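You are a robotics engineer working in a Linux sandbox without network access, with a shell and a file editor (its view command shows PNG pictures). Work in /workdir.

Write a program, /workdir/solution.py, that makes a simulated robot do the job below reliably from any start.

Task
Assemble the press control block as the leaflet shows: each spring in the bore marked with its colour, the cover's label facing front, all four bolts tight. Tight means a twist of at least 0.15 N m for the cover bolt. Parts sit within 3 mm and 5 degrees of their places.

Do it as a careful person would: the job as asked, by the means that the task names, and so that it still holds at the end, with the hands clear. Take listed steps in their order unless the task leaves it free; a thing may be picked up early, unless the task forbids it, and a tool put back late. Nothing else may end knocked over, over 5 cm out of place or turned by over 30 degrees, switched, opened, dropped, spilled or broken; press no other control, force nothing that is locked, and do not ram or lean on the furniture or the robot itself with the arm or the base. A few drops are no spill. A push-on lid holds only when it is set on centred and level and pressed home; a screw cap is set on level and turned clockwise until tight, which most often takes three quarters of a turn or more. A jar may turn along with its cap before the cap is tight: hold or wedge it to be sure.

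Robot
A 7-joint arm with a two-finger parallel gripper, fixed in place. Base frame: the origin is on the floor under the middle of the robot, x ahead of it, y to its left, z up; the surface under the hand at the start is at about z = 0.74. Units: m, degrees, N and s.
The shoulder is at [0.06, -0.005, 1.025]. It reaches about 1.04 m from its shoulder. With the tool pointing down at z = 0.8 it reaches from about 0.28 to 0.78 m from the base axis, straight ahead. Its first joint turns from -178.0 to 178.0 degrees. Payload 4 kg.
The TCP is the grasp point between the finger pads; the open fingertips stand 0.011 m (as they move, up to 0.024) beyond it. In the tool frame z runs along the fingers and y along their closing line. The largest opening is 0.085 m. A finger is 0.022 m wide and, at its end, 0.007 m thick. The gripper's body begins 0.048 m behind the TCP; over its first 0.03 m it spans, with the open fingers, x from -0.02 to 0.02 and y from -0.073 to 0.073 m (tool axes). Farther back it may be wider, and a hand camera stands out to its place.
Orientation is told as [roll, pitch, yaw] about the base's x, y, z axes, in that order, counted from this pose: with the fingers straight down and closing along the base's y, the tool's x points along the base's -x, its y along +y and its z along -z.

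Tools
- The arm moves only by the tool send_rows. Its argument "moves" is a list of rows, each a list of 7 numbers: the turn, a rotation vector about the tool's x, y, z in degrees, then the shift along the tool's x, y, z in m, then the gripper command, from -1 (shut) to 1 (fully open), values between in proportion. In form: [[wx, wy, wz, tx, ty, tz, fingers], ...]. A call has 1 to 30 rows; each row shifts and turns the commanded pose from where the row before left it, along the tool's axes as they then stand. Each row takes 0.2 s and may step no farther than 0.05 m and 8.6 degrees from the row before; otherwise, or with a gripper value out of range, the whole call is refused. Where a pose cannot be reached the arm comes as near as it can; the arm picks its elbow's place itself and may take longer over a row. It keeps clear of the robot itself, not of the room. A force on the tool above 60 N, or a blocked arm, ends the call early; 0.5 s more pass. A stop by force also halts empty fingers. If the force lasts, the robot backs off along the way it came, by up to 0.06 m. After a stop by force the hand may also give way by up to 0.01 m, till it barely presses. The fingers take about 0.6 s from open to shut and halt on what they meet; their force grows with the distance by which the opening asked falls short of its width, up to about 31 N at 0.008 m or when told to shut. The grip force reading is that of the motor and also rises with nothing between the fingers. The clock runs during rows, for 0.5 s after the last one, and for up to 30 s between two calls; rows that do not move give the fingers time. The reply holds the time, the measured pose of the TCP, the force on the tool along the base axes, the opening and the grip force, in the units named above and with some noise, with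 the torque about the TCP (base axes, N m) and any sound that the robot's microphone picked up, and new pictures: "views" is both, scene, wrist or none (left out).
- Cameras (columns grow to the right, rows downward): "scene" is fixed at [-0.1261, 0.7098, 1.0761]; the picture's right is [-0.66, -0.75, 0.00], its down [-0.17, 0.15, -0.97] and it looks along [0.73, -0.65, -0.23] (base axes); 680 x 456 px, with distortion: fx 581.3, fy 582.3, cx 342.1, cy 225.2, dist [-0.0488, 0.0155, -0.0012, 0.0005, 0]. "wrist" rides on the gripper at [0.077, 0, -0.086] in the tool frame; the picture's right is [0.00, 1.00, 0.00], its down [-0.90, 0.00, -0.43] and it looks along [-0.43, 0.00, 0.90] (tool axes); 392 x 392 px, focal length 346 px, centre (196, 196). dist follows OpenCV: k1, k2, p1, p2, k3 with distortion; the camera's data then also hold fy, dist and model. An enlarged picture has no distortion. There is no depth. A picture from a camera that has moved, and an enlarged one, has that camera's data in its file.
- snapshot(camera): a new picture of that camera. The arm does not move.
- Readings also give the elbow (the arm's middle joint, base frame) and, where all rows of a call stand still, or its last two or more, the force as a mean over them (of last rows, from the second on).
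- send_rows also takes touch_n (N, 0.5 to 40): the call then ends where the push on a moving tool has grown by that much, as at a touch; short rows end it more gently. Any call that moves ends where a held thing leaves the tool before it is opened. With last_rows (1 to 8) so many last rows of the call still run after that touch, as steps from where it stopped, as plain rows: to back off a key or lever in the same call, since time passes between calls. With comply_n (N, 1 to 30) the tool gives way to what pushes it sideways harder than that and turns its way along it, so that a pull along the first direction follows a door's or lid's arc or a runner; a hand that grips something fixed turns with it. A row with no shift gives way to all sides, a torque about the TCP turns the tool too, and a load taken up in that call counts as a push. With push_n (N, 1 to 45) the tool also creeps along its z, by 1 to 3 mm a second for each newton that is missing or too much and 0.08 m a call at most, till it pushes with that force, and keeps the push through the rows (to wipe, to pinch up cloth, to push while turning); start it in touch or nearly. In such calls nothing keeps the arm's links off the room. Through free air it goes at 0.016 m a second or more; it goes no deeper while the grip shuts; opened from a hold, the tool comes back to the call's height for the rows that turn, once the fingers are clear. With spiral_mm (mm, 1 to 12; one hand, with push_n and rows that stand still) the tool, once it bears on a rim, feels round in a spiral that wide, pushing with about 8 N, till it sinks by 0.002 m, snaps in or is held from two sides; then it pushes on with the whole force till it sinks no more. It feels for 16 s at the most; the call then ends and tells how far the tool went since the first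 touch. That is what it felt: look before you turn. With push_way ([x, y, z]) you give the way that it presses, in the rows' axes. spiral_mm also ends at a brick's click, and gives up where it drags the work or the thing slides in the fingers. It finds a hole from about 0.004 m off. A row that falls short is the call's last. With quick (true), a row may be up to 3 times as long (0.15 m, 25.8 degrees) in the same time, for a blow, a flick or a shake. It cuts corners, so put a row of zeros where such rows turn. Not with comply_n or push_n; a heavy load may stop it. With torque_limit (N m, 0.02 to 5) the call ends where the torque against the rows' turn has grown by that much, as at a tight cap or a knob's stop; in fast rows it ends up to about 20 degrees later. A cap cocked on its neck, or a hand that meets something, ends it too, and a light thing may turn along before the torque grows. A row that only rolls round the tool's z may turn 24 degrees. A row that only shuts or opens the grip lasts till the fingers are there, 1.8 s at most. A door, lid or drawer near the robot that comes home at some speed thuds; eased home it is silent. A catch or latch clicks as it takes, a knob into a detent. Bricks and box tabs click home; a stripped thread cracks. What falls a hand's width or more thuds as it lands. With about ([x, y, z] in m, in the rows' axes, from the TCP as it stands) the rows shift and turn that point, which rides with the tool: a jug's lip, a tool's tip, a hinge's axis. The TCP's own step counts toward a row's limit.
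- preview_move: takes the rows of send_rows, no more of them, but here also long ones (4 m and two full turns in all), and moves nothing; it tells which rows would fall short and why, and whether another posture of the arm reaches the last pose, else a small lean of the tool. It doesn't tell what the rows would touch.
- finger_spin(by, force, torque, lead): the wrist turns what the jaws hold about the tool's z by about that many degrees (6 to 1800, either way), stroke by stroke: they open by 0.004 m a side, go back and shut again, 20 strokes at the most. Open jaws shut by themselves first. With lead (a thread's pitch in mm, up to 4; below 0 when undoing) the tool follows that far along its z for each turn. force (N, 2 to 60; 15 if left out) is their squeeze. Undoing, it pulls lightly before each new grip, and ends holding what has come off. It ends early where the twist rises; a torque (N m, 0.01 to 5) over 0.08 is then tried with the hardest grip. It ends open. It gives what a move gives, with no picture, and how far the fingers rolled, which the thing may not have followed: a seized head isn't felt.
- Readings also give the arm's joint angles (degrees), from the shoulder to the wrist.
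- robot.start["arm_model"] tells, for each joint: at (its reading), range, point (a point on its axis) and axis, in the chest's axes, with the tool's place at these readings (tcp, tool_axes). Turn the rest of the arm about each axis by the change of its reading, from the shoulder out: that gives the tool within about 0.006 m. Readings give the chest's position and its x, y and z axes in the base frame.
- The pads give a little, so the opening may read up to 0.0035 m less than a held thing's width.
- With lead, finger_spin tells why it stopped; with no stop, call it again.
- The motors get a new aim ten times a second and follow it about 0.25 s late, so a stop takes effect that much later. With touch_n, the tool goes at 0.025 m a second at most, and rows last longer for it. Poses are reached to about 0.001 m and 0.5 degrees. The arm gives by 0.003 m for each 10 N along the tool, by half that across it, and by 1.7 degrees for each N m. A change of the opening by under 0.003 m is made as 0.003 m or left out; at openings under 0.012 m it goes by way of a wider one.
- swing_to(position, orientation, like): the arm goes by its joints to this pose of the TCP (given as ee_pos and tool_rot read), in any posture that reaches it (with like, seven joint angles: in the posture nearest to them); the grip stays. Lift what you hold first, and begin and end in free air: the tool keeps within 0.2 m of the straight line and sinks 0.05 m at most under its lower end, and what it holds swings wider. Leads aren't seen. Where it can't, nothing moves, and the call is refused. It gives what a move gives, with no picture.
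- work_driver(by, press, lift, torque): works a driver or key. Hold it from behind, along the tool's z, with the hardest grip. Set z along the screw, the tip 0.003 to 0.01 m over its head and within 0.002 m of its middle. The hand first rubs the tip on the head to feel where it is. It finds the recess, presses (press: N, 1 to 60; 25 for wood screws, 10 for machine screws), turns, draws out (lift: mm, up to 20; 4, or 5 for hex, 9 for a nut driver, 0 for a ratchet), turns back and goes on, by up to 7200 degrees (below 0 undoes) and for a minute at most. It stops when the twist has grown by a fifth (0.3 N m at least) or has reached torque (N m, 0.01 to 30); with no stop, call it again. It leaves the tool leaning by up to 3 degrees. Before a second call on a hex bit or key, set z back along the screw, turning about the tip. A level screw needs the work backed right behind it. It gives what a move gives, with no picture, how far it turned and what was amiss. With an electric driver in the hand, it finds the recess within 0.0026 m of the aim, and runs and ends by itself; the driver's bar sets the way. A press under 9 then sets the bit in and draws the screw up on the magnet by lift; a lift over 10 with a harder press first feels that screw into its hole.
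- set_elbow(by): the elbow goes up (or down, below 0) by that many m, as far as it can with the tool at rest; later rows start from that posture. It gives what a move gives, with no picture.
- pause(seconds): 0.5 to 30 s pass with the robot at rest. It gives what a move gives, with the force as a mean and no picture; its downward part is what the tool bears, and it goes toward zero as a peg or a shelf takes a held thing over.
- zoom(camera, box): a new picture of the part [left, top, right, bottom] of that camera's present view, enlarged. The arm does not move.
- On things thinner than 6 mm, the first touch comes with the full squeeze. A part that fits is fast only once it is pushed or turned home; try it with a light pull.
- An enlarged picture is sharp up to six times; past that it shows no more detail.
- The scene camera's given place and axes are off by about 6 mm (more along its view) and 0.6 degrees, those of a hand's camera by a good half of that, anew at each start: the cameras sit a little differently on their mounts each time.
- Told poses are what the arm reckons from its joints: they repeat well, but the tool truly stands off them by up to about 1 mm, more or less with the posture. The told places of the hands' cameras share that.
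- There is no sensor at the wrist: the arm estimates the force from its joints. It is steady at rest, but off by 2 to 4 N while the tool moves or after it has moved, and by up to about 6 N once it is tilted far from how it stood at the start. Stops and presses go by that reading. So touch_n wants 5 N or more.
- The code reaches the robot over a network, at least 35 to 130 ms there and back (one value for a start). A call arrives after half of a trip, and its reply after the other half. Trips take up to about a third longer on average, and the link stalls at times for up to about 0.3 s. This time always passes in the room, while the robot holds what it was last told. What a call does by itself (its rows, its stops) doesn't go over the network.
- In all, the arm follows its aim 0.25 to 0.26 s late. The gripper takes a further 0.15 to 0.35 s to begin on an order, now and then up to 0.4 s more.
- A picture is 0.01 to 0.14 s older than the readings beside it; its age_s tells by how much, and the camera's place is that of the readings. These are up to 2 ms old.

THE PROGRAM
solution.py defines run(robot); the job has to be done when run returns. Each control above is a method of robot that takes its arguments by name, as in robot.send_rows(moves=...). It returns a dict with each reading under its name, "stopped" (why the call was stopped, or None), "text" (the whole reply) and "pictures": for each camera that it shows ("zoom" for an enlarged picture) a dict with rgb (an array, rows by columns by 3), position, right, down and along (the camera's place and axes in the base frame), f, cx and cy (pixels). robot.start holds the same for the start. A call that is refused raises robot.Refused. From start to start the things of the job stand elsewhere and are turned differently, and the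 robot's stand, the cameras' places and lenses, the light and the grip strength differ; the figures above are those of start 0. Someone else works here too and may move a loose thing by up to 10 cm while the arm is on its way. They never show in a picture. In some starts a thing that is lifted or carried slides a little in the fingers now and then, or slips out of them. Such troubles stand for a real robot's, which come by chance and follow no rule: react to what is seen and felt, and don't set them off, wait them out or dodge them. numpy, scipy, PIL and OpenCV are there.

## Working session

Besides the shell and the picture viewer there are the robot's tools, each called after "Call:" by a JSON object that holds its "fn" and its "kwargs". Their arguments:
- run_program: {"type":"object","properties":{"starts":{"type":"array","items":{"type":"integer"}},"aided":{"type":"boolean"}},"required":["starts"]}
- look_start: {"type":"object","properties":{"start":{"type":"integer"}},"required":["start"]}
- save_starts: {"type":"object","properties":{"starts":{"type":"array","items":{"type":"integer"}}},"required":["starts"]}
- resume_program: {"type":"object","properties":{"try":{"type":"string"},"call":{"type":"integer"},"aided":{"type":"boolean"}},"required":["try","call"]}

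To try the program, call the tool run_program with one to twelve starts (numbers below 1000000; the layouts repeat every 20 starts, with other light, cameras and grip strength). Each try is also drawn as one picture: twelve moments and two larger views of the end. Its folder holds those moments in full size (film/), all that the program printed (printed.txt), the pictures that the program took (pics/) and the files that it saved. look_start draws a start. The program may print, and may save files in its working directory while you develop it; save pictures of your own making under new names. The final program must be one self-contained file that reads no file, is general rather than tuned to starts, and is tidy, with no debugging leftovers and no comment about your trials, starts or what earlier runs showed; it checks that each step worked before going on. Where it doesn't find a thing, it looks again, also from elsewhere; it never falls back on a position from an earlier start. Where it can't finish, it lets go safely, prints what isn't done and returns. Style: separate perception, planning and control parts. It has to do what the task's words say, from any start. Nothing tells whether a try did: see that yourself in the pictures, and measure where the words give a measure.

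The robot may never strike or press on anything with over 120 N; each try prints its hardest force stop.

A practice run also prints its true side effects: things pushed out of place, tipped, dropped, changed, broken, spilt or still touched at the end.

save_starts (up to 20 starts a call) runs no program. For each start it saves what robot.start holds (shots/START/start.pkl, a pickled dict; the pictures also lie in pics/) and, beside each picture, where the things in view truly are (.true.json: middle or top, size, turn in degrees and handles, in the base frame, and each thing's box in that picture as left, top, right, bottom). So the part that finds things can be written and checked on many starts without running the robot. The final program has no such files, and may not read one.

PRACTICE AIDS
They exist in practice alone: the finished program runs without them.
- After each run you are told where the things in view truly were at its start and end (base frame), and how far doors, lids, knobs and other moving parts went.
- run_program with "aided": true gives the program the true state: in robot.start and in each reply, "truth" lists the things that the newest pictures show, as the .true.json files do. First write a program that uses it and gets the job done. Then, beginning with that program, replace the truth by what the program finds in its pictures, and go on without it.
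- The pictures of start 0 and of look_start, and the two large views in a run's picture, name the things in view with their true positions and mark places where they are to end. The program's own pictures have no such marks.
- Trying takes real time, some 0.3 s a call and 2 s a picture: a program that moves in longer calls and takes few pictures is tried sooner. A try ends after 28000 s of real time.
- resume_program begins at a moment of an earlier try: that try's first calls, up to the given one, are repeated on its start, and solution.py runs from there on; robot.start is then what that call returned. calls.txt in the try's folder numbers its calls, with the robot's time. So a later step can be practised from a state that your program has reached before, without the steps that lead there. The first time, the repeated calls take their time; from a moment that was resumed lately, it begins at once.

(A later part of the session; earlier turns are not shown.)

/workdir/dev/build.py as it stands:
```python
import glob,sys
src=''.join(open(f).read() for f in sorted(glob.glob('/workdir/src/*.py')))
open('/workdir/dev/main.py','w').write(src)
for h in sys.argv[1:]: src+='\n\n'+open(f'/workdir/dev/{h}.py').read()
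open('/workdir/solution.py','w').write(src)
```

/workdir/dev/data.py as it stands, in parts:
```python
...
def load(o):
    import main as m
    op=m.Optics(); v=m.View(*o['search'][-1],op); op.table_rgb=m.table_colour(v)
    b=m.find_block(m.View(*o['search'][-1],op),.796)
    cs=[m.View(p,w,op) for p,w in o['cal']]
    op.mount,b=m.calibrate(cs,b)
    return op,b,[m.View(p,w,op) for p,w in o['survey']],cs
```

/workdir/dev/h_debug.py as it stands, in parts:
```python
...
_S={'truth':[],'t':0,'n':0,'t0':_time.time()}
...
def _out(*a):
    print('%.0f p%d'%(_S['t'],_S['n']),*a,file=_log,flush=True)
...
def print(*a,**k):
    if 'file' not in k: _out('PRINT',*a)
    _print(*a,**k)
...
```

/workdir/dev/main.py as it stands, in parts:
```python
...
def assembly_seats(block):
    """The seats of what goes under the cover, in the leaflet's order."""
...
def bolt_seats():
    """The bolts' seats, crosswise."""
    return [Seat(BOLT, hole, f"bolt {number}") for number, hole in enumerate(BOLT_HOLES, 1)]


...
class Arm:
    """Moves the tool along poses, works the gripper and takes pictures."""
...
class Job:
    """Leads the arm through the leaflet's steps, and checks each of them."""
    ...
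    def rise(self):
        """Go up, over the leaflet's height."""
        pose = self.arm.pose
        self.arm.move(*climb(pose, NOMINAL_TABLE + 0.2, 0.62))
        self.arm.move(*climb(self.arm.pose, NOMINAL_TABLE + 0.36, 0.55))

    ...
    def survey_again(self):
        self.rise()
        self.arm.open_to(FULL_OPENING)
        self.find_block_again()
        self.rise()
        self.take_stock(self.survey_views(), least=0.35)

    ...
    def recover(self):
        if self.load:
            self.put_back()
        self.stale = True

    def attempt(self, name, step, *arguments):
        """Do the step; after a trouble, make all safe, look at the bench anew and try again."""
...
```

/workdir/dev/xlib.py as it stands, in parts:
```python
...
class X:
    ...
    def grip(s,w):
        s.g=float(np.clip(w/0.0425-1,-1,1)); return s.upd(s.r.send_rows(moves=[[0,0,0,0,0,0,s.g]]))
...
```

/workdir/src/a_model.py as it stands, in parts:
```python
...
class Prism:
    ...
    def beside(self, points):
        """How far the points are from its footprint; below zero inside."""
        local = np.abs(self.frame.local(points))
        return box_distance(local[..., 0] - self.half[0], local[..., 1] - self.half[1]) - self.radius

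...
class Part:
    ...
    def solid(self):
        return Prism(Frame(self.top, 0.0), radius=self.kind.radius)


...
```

```bash
cd /workdir; cat src/f_reach.py src/g_plan.py src/h_arm.py
```

```text
# ======================================================================================
# Planning
# ======================================================================================

SHOULDER = np.array([0.06, 0.0, 1.025])
UPPER_ARM, FOREARM, WRIST_TO_TCP = 0.4208, 0.3143, 0.3095
LONGEST_STRETCH = 0.715
WRIST_BEND_RANGE, WRIST_ROLL_LIMIT = (10.0, 110.0), 140.0
NADIR_LEAN = 25.4


def natural_heading(place):
    """The heading with the wrist in the middle of its roll and the camera on the far side."""
    return bearing(place - SHOULDER) + 180.0


def unwound(pose):
    """The same pose with its heading counted from the middle of the wrist's roll."""
    natural = natural_heading(pose.place)
    return replace(pose, heading=natural + wrap(pose.heading - natural))


def reachable(pose, slack=0.0):
    """Whether the arm, with its elbow up, takes the pose with some of its range to spare."""
    along = pose.axes[:, 2]
    wrist = pose.place - WRIST_TO_TCP * along - SHOULDER
    stretch, radius = np.linalg.norm(wrist), np.hypot(*wrist[:2])
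    if not (0.28 < stretch < LONGEST_STRETCH + slack and radius > 0.14):
        return False
    rise = np.arcsin(wrist[2] / stretch) - np.arccos(
        (FOREARM ** 2 + stretch ** 2 - UPPER_ARM ** 2) / (2 * FOREARM * stretch))
    forearm = np.r_[np.cos(rise) * wrist[:2] / radius, np.sin(rise)]
    return WRIST_BEND_RANGE[0] < np.degrees(np.arccos(forearm @ along)) < WRIST_BEND_RANGE[1]


def viewpoint(target, distance, heading, lean):
    """The pose from which the camera looks straight at the target from that distance."""
    axes = Pose(target, heading, lean).axes
    return Pose(target - axes @ (CAMERA_PLACE + distance * CAMERA_ALONG), heading, lean)


def overview(target, height):
    """The most upright view of the target, from that height over it, that the arm reaches."""
    for lean in np.arange(NADIR_LEAN, 75, 3):
        distance = height / np.cos(np.radians(lean - NADIR_LEAN))
        pose = viewpoint(target, distance, natural_heading(target), lean)
        if reachable(pose):
            return pose
    return None


def search_poses():
    """High views over the whole bench, from its middle outward."""
    targets = [SHOULDER * (1, 1, 0) + turn_z(angle) @ (radius, 0, NOMINAL_TABLE)
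               for radius in (0.52, 0.72) for angle in (10, 45, -25, 80, -60)]
    return [pose for pose in (overview(target, 0.55) for target in targets) if pose]


def calibration_poses(block):
    """Views of the block's marks from all sides."""
    target = block.point(MARK_X, 0)
    poses = [viewpoint(target, distance, natural_heading(target) + twist, lean)
             for twist, lean, distance in ((0, 22, 0.27), (-45, 15, 0.3), (-90, 35, 0.22),
                                           (-90, 0, 0.22), (0, 0, 0.24), (45, 15, 0.3),
                                           (90, 0, 0.22), (90, 35, 0.22))]
    return [pose for pose in poses if reachable(pose)]


def survey_poses(block):
    """Overlapping views of the table all round the block."""
    lanes = np.linspace(0.43, -0.43, 6)
    spots = [(-0.13, y) for y in lanes] + [(0.11, y) for y in lanes[::-1]]
    poses = [overview(block.point(x, y, -BLOCK_SIZE[2]), 0.43) for x, y in spots]
    return [pose for pose in poses if pose]


# ---- Clearance ----

ROOMY, CRAMPED = 6 * MM, 1.5 * MM
FINGER_GAP, RELEASE_GAP = 4 * MM, 3 * MM
LEAST_ENTRY = 5 * MM
TRAVEL_HEIGHT = 0.185
LEANS = (0, 10, 18, 25, 31, 37, 43)


def hand_spheres(opening):
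    """Spheres that cover the hand, as rows of x, y, z and radius in the tool's frame."""
    spheres = [(x, side * y, z, 0) for low, high in finger_boxes(opening) for side in (1, -1)
               for x, y, z in product(*map(np.linspace, low, high, (6, 3, 3)))]
    for half, z in ((opening / 2 + 0.031, -0.048), (max(0.066, opening / 2 + 0.031), -0.065)):
        spheres += [(x, y, z, 0) for x in (-0.02, 0, 0.02) for y in np.linspace(-half, half, 11)]
    spheres += [(0, 0, z, 0.05) for z in (-0.12, -0.16, -0.2, -0.25, -0.31)]
    return np.array(spheres + [(0.083, 0, -0.098, 0.033), (0.05, 0, -0.125, 0.025)])


def part_spheres(kind):
    return [(0, 0, -z, kind.radius) for z in np.linspace(kind.radius, kind.length - kind.radius, 4)]


def cover_spheres():
    """With the cover's length along x, as it lies in the hand."""
    width, length, height = COVER_SIZE
    return [(x, y, z, 0) for x in np.linspace(-length / 2, length / 2, 13)
            for y in (-width / 2, 0, width / 2) for z in (0, -height)]


def load_spheres(grip, spheres):
    """The spheres of an upright held thing, given from its top, in the tool's frame."""
    spheres = np.array(spheres, float)
    spheres[:, :3] = (spheres[:, :3] + grip.offset) @ Pose(UP, 0, grip.lean).axes
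    return spheres


def clearance(poses, spheres, solids, table):
    """For each pose, how near the spheres come to the solids or the table."""
    points = np.array([pose.place + spheres[:, :3] @ pose.axes.T for pose in poses])
    gaps = points[..., 2] - table
    for solid in solids:
        gaps = np.minimum(gaps, solid.distance(points))
    return (gaps - spheres[:, 3]).min(axis=1)


def with_room(bench, poses, spheres):
    """Those of the poses that keep well clear of everything."""
    return [pose for pose in poses if pose and
            clearance([pose], spheres, bench.solids(), bench.block.table)[0] > 0.02]


def in_sight(pose, opening, point, radius):
    """Whether the camera sees a disc at that point past the fingers and what they hold."""
    rim = (point + arc(radius + 3 * MM, count=8).points - pose.place) @ pose.axes
    seen = (rim - CAMERA_PLACE) @ CAMERA_AXES
    rays = CAMERA_PLACE + np.linspace(0.2, 1, 60)[:, None, None] * (rim - CAMERA_PLACE)
    rays[..., 1] = np.abs(rays[..., 1])
    return np.all(np.abs(seen[:, :2]) < 0.52 * seen[:, 2:]) and not any(
        np.all((rays >= (low[0], 0, low[2])) & (rays <= high), axis=-1).any()
        for low, high in finger_boxes(opening))


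# ---- Routes ----

def polar(pose):
    """Bearing, radius and height about the shoulder, then the wrist's roll and the lean."""
    natural = natural_heading(pose.place)
    return np.array([natural - 180, flat_distance(pose.place, SHOULDER), pose.place[2],
                     pose.heading - natural, pose.lean])


def from_polar(angle, radius, z, roll, lean):
    return Pose(SHOULDER * (1, 1, 0) + turn_z(angle) @ (radius, 0, z), angle + 180 + roll, lean)


def sweep(start, goal):
    """Poses on the arc about the shoulder from one pose to the other."""
    count = int(max(np.linalg.norm(goal.place - start.place) / 0.042,
                    np.hypot(goal.heading - start.heading, goal.lean - start.lean) / 7)) + 1
    return [from_polar(*values) for values in np.linspace(polar(start), polar(goal), count + 1)[1:]]


def climb(pose, height, widest):
    """Poses that lead straight up from the pose, then inward as far as the reach demands."""
    poses = [pose.at_height(z) for z in np.arange(pose.place[2], height, 0.01)]
    poses = [pose for pose in poses if reachable(pose, slack=5 * MM)][-1:]
    angle, radius, z, roll, lean = polar(pose)
    for inner in np.arange(min(radius, widest), 0.25, -0.01):
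        top = from_polar(angle, inner, max(z, height), roll, lean)
        if reachable(top):
            return poses + [top] if inner < radius else [top]
    return poses + [pose.at_height(max(z, height))]


def plan_route(bench, start, goal, spheres):
    """Poses that lead up, over everything on the bench and down to the goal."""
    solids, table = bench.solids(), bench.block.table
    if np.linalg.norm(goal.place - start.place) < 0.12:
        direct = [start.toward(goal, share) for share in np.linspace(0, 1, 12)]
        room = clearance(direct, spheres, solids, table)
        if room.min() > min(room[0], room[-1], 0.012) - MM and all(map(reachable, direct[1:])):
            return [goal]
    best = (-np.inf, None)
    for lift, widest in ((0, 1), (0, 0.62), (0, 0.48), (0.07, 0.48), (0.15, 1), (0.15, 0.42)):
        up, down = (climb(pose, table + TRAVEL_HEIGHT + lift, widest) for pose in (start, goal))
        route = up + sweep(up[-1], down[-1]) + down[-2::-1] + [goal]
        stations = [a.toward(b, share) for a, b in zip(route, route[1:-1]) for share in (0, 0.5, 1)]
        room = clearance(stations or route, spheres, solids, table).min()
        room -= 0.004 * sum(not reachable(pose, slack=8 * MM) for pose in route)
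        if room > 0.012:
            return route
        if room > best[0]:
            best = room, route
    return best[1]


# ---- Grasps and placings ----

def headings_at(place, step=10):
    return natural_heading(place) + np.arange(-130, 131, step)


def roll_of(pose):
    return abs(pose.heading - natural_heading(pose.place))


def top_grip(width, depth, lean, ahead=0.0):
    """The grip whose pads cover `depth` of an upright thing, `ahead` of its middle."""
    along = Pose(UP, 0, lean).axes[:, 2]
    pads = fingertip(width) - depth / 2 * np.cos(np.radians(lean))
    return Grip(lean, pads * along + (ahead, 0, depth / 2))


def workable(pose, rise):
    """Whether the arm takes the pose and can go straight up from it."""
    return roll_of(pose) < WRIST_ROLL_LIMIT and all(
        reachable(pose.moved(UP * z)) for z in (0, rise))


def cramp_cost(room):
    return (2 * np.maximum(ROOMY - room, 0) + 0.1 * np.maximum(0.02 - room, 0)) / MM


def plan_placing(bench, seat, grip):
    """The heading for putting the part in, how far over its seat it is let go, and the cost."""
    block, kind = bench.block, seat.kind
    top, width = seat.top(block), 2 * kind.radius
    spheres = hand_spheres(width + 2 * RELEASE_GAP)
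    solids = [solid for solid in bench.solids() if solid.distance(top) < 0.13]
    highest = block.origin[2] + kind.mouth + kind.length - LEAST_ENTRY - top[2]
    drops = np.linspace(MM, min(highest, 0.024), 8)
    best = None
    for heading in headings_at(top):
        hover = grip.pose(seat.hover(block), heading)
        if not (reachable(hover) and reachable(grip.pose(top, heading))):
            continue
        if kind is not BOLT and not any(in_sight(hover, width, block.mark(colour), MARK_RADIUS)
                                        for colour in COLOURS):
            continue
        room = clearance([grip.pose(top + UP * drop, heading) for drop in drops],
                         spheres, solids, block.table)
        askew = abs(wrap(2 * (heading - block.yaw - 90))) / 2
        costs = ((0.3 * drops + 1.5 * np.maximum(2.5 * MM - room, 0)) / MM
                 + 0.03 * askew + 0.01 * roll_of(hover))
        for drop, cost in zip(drops[room > MM], costs[room > MM]):
            if best is None or cost < best[2]:
                best = heading, drop, cost
    return best


def grasps_of(bench, part):
    """For each grip that has room at the part: its cost, its best heading and the grip."""
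    kind, width = part.kind, 2 * part.kind.radius
    others = replace(bench, parts=[other for other in bench.parts if other is not part])
    solids = [solid for solid in others.solids() if solid.distance(part.top) < 0.2]
    spheres = hand_spheres(width + 2 * FINGER_GAP)
    for aheads in ((0,), (4 * MM, -4 * MM, 7 * MM, -7 * MM)):
        roomy = False
        for lean, ahead in product(LEANS, aheads):
            grip = top_grip(width, kind.grip_depth, lean, ahead)
            poses = [grip.pose(part.top, heading) for heading in headings_at(part.top)]
            poses = [pose for pose in poses if workable(pose, 0.07)]
            if not poses:
                continue
            room = clearance(poses, spheres, solids, bench.block.table)
            costs = (cramp_cost(room) + [0.015 * roll_of(pose) for pose in poses]
                     + 0.12 * lean + 0.5 * abs(ahead) / MM)
            best = np.argmin(costs)
            roomy |= room[best] > ROOMY and lean >= 18
            if room[best] > CRAMPED:
                yield costs[best], poses[best].heading, grip
        if roomy:
            return


def plan_transfer(bench, seat, parts):
    """The one of these parts that is best taken for the seat, its grasp's heading and the grip."""
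    grasps = sorted(((*grasp, part) for part in parts for grasp in grasps_of(bench, part)),
                    key=lambda grasp: grasp[0])
    placings, least, best = {}, np.inf, None
    for cost, heading, grip, part in grasps:
        if cost + 1 > least:
            break
        key = (grip.lean, *grip.offset)
        if key not in placings:
            placings[key] = plan_placing(bench, seat, grip)
        if placings[key] and cost + placings[key][2] < least:
            least, best = cost + placings[key][2], (part, heading, grip)
    return best


def look_pose(bench, part, heading, grip):
    """The pose straight over the grasp, with the fingers clear of anything that may stand there."""
    rise = max(0.022, bench.block.table + 0.065 - part.top[2]) + part.kind.grip_depth
    return grip.pose(part.top + UP * rise, heading)


def assembly_seats(block):
    """The seats of what goes under the cover, in the leaflet's order."""
    bores = [((0.0, block.bore_y[colour]), colour) for colour in COLOURS]
    return ([Seat(kind, hole, f"{kind.name} in the {colour} bore")
             for kind in (CAGE, POPPET) for hole, colour in bores]
            + [Seat(SPRINGS[colour], hole, f"{colour} spring") for hole, colour in bores]
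            + [Seat(ORIFICE, ORIFICE_HOLE, "orifice")]
            + [Seat(DOWEL, hole, f"dowel {number}") for number, hole in enumerate(DOWEL_HOLES, 1)])


def bolt_seats():
    """The bolts' seats, crosswise."""
    return [Seat(BOLT, hole, f"bolt {number}") for number, hole in enumerate(BOLT_HOLES, 1)]


def plan_cover(bench):
    """The grip for the cover and the tool's heading from the cover's yaw; None if there is no room."""
    cover, block = bench.cover, bench.block
    seat = block.point(0, 0, COVER_SIZE[2])
    solids = replace(bench, cover=None).solids()
    best = None
    for lean, turn in product((0, 10, 18, 25, -10), (90, -90)):
        grip = top_grip(COVER_SIZE[0], 0.02, lean, ahead=0.01)
        take = unwound(grip.pose(cover.origin, cover.yaw + turn))
        put = unwound(grip.pose(seat, block.yaw + turn))
        if not (reachable(take) and reachable(take.moved(UP * 0.08)) and roll_of(take) < 165
                and workable(put, 0.06)):
            continue
        for gap in (7 * MM, 3 * MM):
            room = clearance([take], hand_spheres(COVER_SIZE[0] + 2 * gap), solids, block.table)[0]
            cost = 0.2 * abs(lean) + 0.03 * roll_of(take) + (2 * max(ROOMY - room, 0) - gap / 2) / MM
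            if room > CRAMPED and (best is None or cost < best[0]):
                best = cost, grip, turn, gap
    return best and best[1:]


def side_views(bench, cover):
    """Views from which one of the cover's long sides is seen, the easiest first."""
    poses = []
    for turn, lean in product(range(0, 360, 20), (0, 12, 40, 52)):
        pose = unwound(viewpoint(cover.point(0, 0, -0.016), 0.27, cover.yaw + turn, lean))
        facing = abs(pose.axes @ CAMERA_ALONG @ turn_z(cover.yaw)[:, 0])
        if facing > 0.2 and workable(pose, 0):
            poses.append((0.004 * roll_of(pose) - min(facing, 0.4), pose))
    return with_room(bench, [pose for _, pose in sorted(poses, key=lambda entry: entry[0])],
                     hand_spheres(FULL_OPENING))


# ======================================================================================
# Control
# ======================================================================================

class Trouble(Exception):
    """A step went wrong in a way that another attempt may mend."""


class Dropped(Trouble):
    """The held thing has left the fingers."""


class Arm:
    """Moves the tool along poses, works the gripper and takes pictures."""

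    LONGEST_STEP, WIDEST_TURN, MOST_ROWS = 0.047, 7.5, 30
    FINEST_PIXEL = 0.18 * MM

    def __init__(self, robot):
        self.robot = robot
        self.optics = Optics()
        self.bias = np.zeros(3)
        self.note(robot.start)
        self.fingers = self.finger_command(self.opening)

    def note(self, reply):
        self.reply = reply
        self.opening = reply["grip_width"]
        self.place = reply["ee_pos"] + self.bias
        self.axes = Rotation.from_euler("xyz", reply["tool_rot"], degrees=True).as_matrix() @ TOOL_DOWN

    @property
    def pose(self):
        """The measured pose; its heading tells how far the wrist is wound."""
        heading = bearing(self.axes[:, 1]) - 90
        along = self.axes[:, 2] @ turn_z(heading)
        wound = natural_heading(self.place) + self.reply["joint angles"][6]
        return Pose(self.place, wound + wrap(heading - wound),
                    float(np.degrees(np.arctan2(-along[0], -along[2]))))

    @staticmethod
    def finger_command(opening):
        return float(np.clip(2 * opening / FULL_OPENING - 1, -1, 1))

    def still_rows(self, count):
        return [[0, 0, 0, 0, 0, 0, self.fingers]] * count

    def rows_along(self, poses, step):
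        """Rows from the measured pose through the poses, so that no error builds up."""
        rows, start, place, axes = [], self.pose, self.place, self.axes
        for goal in poses:
            turn = np.hypot(goal.heading - start.heading, goal.lean - start.lean)
            count = int(max(np.linalg.norm(goal.place - start.place) / step,
                            turn / self.WIDEST_TURN)) + 1
            for share in np.arange(1, count + 1) / count:
                pose = start.toward(goal, share)
                turn = Rotation.from_matrix(axes.T @ pose.axes).as_rotvec(degrees=True)
                rows.append([*turn.tolist(), *((pose.place - place) @ axes).tolist(), self.fingers])
                place, axes = pose.place, pose.axes
            start = goal
        return rows

    def send(self, rows, **options):
        """Run the rows; tells whether a touch that was asked for ended them."""
        for first in range(0, len(rows), self.MOST_ROWS):
            self.note(self.robot.send_rows(moves=rows[first:first + self.MOST_ROWS], **options))
            stop = self.reply["stopped"]
            if stop and "left the tool" in stop:
                raise Dropped("it slipped out of the fingers")
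            if stop and "as was asked" in stop:
                return True
            if stop:
                raise Trouble(stop)
        return False

    def move(self, *poses, step=LONGEST_STEP, rest=0, **options):
        return self.send(self.rows_along(poses, step) + self.still_rows(rest), **options)

    def error_to(self, pose):
        """How far the fingertips are from where the pose has them."""
        turn = Rotation.from_matrix(self.axes.T @ pose.axes).magnitude()
        return max(np.linalg.norm(self.place - pose.place), 0.05 * turn)

    def settle(self, pose, tolerance=0.35 * MM):
        """Correct what the last move left over."""
        for _ in range(3):
            if self.error_to(pose) < tolerance:
                return
            self.move(pose, rest=1)
        if self.error_to(pose) > tolerance + 1.5 * MM:
            trace("short", goal=pose.place, h=pose.heading, l=pose.lean, at=self.place, q=self.reply["joint angles"])
            raise Trouble("the arm falls short of its pose")

    def open_to(self, opening):
        self.fingers = self.finger_command(opening)
        self.send(self.still_rows(1))

    def grasp(self, width):
        """Shut the fingers; tells whether they hold something of that width."""
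        self.open_to(0)
        if self.opening > width + 1.5 * MM:
            self.send(self.still_rows(3))
        return abs(self.opening - width) < 2.5 * MM

    def spin(self, by, torque):
        """Screw in what lies between the jaws; tells whether the twist has reached the torque."""
        self.note(self.robot.finger_spin(by=by, lead=BOLT_PITCH / MM, force=15, torque=torque))
        self.fingers = self.finger_command(self.opening)
        trace("spin", self.reply["stopped"], self.reply["text"][:0], by=by, z=self.place[2] * 1000)
        return "torque asked for" in (self.reply["stopped"] or "")

    def view_of(self, picture):
        """The picture as a view. Its camera's place also shows how far the arm's readings are off."""
        view = View(picture, self.opening, self.optics)
        self.bias = self.bias + 0.25 * np.clip(view.tool_place - self.place, -MM, MM)
        self.note(self.reply)
        return view

    def look(self):
        return self.view_of(self.robot.snapshot(camera="wrist")["pictures"]["wrist"])

    def look_closely(self, points, margin):
        """An enlarged picture that holds the points and `margin` around them."""
        seen = ((np.atleast_2d(points) - self.place) @ self.axes - CAMERA_PLACE) @ CAMERA_AXES
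        camera = self.robot.start["pictures"]["wrist"]
        pixels = (camera["cx"], camera["cy"]) + camera["f"] * seen[:, :2] / seen[:, 2:]
        size = len(camera["rgb"])
        scale = camera["f"] / seen[:, 2].min()
        half = np.ptp(pixels, axis=0).max() / 2 + scale * margin + 0.02 * camera["f"]
        half = float(np.clip(half, min(scale * self.FINEST_PIXEL, 1) * size / 2, size / 2))
        x, y = np.clip((pixels.min(axis=0) + pixels.max(axis=0)) / 2, half, size - half).tolist()
        reply = self.robot.zoom(camera="wrist", box=[x - half, y - half, x + half, y + half])
        return self.view_of(reply["pictures"]["zoom"])
```

```bash
cd /workdir
cat dev/runlib.py dev/data.py dev/tiles.py; for s in 4 5 6 7; do echo == $s; grep -v -E "locate|plan|took|stock" runs/020_start$s/trace.txt | cut -c1-200 | head -20; done
python3 - <<'E'
import pickle,numpy as np
for s in (4,5,6,7):
    o=pickle.load(open(f'/workdir/runs/020_start{s}/lying.pkl','rb'))
    print(s,len(o['drops']),len(o['close']))
    for t in o['truth']:
        if t.get('tilt',0)>5: print('  ',t['name'],np.round(t['centre'],3),t.get('tilt'),t.get('yaw'))
print(o['truth'][0])
E
```

```text
from data import *; import cv2
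def pics(run):
    fs=[f for f in sorted(glob.glob(f'/workdir/runs/{run}/pics/*.png')) if 'scene' not in f and not f.endswith('000_wrist.png')]
    return [None]+fs
def pic(f):
    p=json.load(open(f.replace('.png','.json'))); p['rgb']=cv2.imread(f)[...,::-1].copy(); return p
import sys,glob,pickle,json,re; sys.path.insert(0,'/workdir/dev')
import numpy as np
def surveys():
    out={}
    for f in sorted(glob.glob('/workdir/runs/*/survey.pkl')):
        o=pickle.load(open(f,'rb')); s=int(re.search(r'start(\d+)',f).group(1))
        if o['survey']: out[s]=o
    return dict(sorted(out.items()))
def truth(s,o=None):
    T=[]
    for f in glob.glob(f'/workdir/shots/{s%20}/pics/*.true.json'): T+=json.load(open(f))['things']
    if o: T+=o.get('truth',[])
    U=[]
    for t in T:
        if not any(u['name']==t['name'] and np.linalg.norm(np.subtract(u['centre'],t['centre']))<.004 for u in U): U.append(t)
    return U
def load(o):
    import main as m
    op=m.Optics(); v=m.View(*o['search'][-1],op); op.table_rgb=m.table_colour(v)
    b=m.find_block(m.View(*o['search'][-1],op),.796)
    cs=[m.View(p,w,op) for p,w in o['cal']]
    op.mount,b=m.calibrate(cs,b)
    return op,b,[m.View(p,w,op) for p,w in o['survey']],cs
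import pickle,sys,numpy as np,cv2,re
run=sys.argv[1]; pat=sys.argv[2] if len(sys.argv)>2 else '.'; n=int(sys.argv[3]) if len(sys.argv)>3 else 4
L=[e for e in pickle.load(open(f'runs/{run}/log.pkl','rb')) if re.search(pat,e['tag'])]
ims=[]
for e in L:
    a=cv2.resize(e['pic']['rgb'],(392,392)).copy(); cv2.putText(a,e['tag'],(4,16),0,.55,(255,255,0),1); ims.append(a)
while len(ims)%n: ims.append(ims[0]*0)
cv2.imwrite('dev/t.png',np.vstack([np.hstack(ims[i:i+n]) for i in range(0,len(ims),n)])[...,::-1])
== 4
87 p23 SOUND heard thud
97 p24 SOUND heard thud
109 p25 SOUND heard thud
124 p26 SOUND heard thud
173 p30 SOUND heard thud
186 p31 SOUND heard thud
215 p33 SOUND heard thud
== 5
69 p22 SOUND heard thud
107 p25 SOUND heard thud
116 p26 STOP send_rows stopped in row 3: the held thing left the tool; the commanded pose is now the measured one [0.7574, 0.4558, 0.9304] 0.0
146 p28 SOUND heard thud
167 p30 SOUND heard thud
181 p31 SOUND heard thud
== 6
109 p25 SOUND heard thud
136 p27 SOUND heard thud
158 p29 SOUND heard thud
188 p31 SOUND heard thud
201 p32 SOUND heard thud
211 p33 SOUND heard thud
223 p35 SOUND heard thud
== 7
98 p24 SOUND heard thud
155 p29 SOUND heard thud
173 p30 SOUND heard thud
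187 p31 SOUND heard thud
229 p35 SOUND heard thud
4 14 8
   green poppet spring [0.661 0.268 0.765] 90 20.0
   red poppet spring [0.614 0.342 0.746] 90 104.0
   dowel pin [ 0.46  -0.1    0.745] 90 74.0
   dowel pin [ 0.76  -0.201  0.745] 90 -119.0
   cover bolt [ 0.647 -0.214  0.745] 86 20.0
   cover bolt [ 0.631 -0.321  0.745] 86 170.0
   brass orifice [0.704 0.118 0.746] 90 -171.0
5 14 9
   green poppet spring [0.517 0.275 0.746] 90 -135.0
   valve cage [0.553 0.522 0.756] 90 -112.0
   hollow poppet [0.799 0.426 0.749] 90 -142.0
   dowel pin [ 0.654 -0.004  0.745] 90 -2.0
   dowel pin [ 0.632 -0.041  0.745] 90 -85.0
   brass orifice [ 0.625 -0.398  0.746] 90 154.0
   cover bolt [ 0.57  -0.23   0.745] 86 -118.0
6 14 9
   green poppet spring [0.672 0.203 0.746] 90 -167.0
   red poppet spring [0.594 0.334 0.765] 91 -78.0
   blue poppet spring [0.511 0.327 0.746] 90 46.0
   dowel pin [ 0.724 -0.301  0.745] 90 -38.0
   dowel pin [0.655 0.178 0.745] 90 44.0
   brass orifice [ 0.664 -0.029  0.746] 90 65.0
   cover bolt [ 0.542 -0.301  0.745] 86 -60.0
7 14 6
   green poppet spring [0.656 0.26  0.746] 90 -140.0
   red poppet spring [0.602 0.38  0.771] 17 -107.0
   dowel pin [ 0.475 -0.092  0.745] 90 -5.0
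   dowel pin [ 0.448 -0.03   0.745] 90 179.0
   brass orifice [ 0.645 -0.035  0.746] 90 -167.0
   cover bolt [ 0.678 -0.233  0.745] 86 84.0
{'name': 'valve cage', 'centre': [0.451, 0.154, 0.767], 'size': [0.031, 0.031, 0.054], 'yaw': 179.0, 'tilt': 0, 'foot_top_z': [0.74, 0.794]}
```

```bash
cd /workdir; cat > dev/h_stats.py <<'E'
def _watch(robot):
    known=_S.setdefault('known',[])
    for t in _S['truth']:
        c=np.array(t['centre'])
        if not any(k[0]==t['name'] and np.linalg.norm(k[1]-c)<.002 for k in known):
            known.append((t['name'],c))
            if _S.get('armed') and t['foot_top_z'][0]<.775 and np.linalg.norm(c[:2]-_S['job'].bench.block.origin[:2])>.03 and _S['job'].bench.block.solid.beside(c)>0 or _S.get('armed') and 'block' in t['name']:
                _out('NEW',t['name'],c,'tilt',t.get('tilt'),'yaw',t.get('yaw'))
_view_of=Arm.view_of
def _vo(self,picture):
    _watch(None); return _view_of(self,picture)
Arm.view_of=_vo
def _run(robot):
    job=Job(robot); _S['job']=job; arm=job.arm
    for t in robot.start.get('truth',[]): _S.setdefault('known',[]).append((t['name'],np.array(t['centre'])))
    job.attempt('survey',job.explore); _S['armed']=True
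    steps=[(s.name,job.fit_part,s) for s in assembly_seats(job.bench.block)]+[('cover',job.fit_cover)]+[(s.name,job.fit_part,s) for s in bolt_seats()]
    for name,step,*a in steps:
        for _ in range(2):
            try:
                if job.stale: job.survey_again()
                step(*a); break
            except Dropped as e:
                print(name,'DROP at',np.round(arm.place,3),'home',np.round(job.load.home,3),'lean',job.load.grip.lean); job.load=None; job.stale=True; break
            except Trouble as e:
                print(name,e)
                try: job.recover()
                except Trouble as e: print('recover',e); job.load=None; job.stale=True
    job.rise()
E
python3 dev/build.py h_debug h_stats
```

```text
(no output)
```

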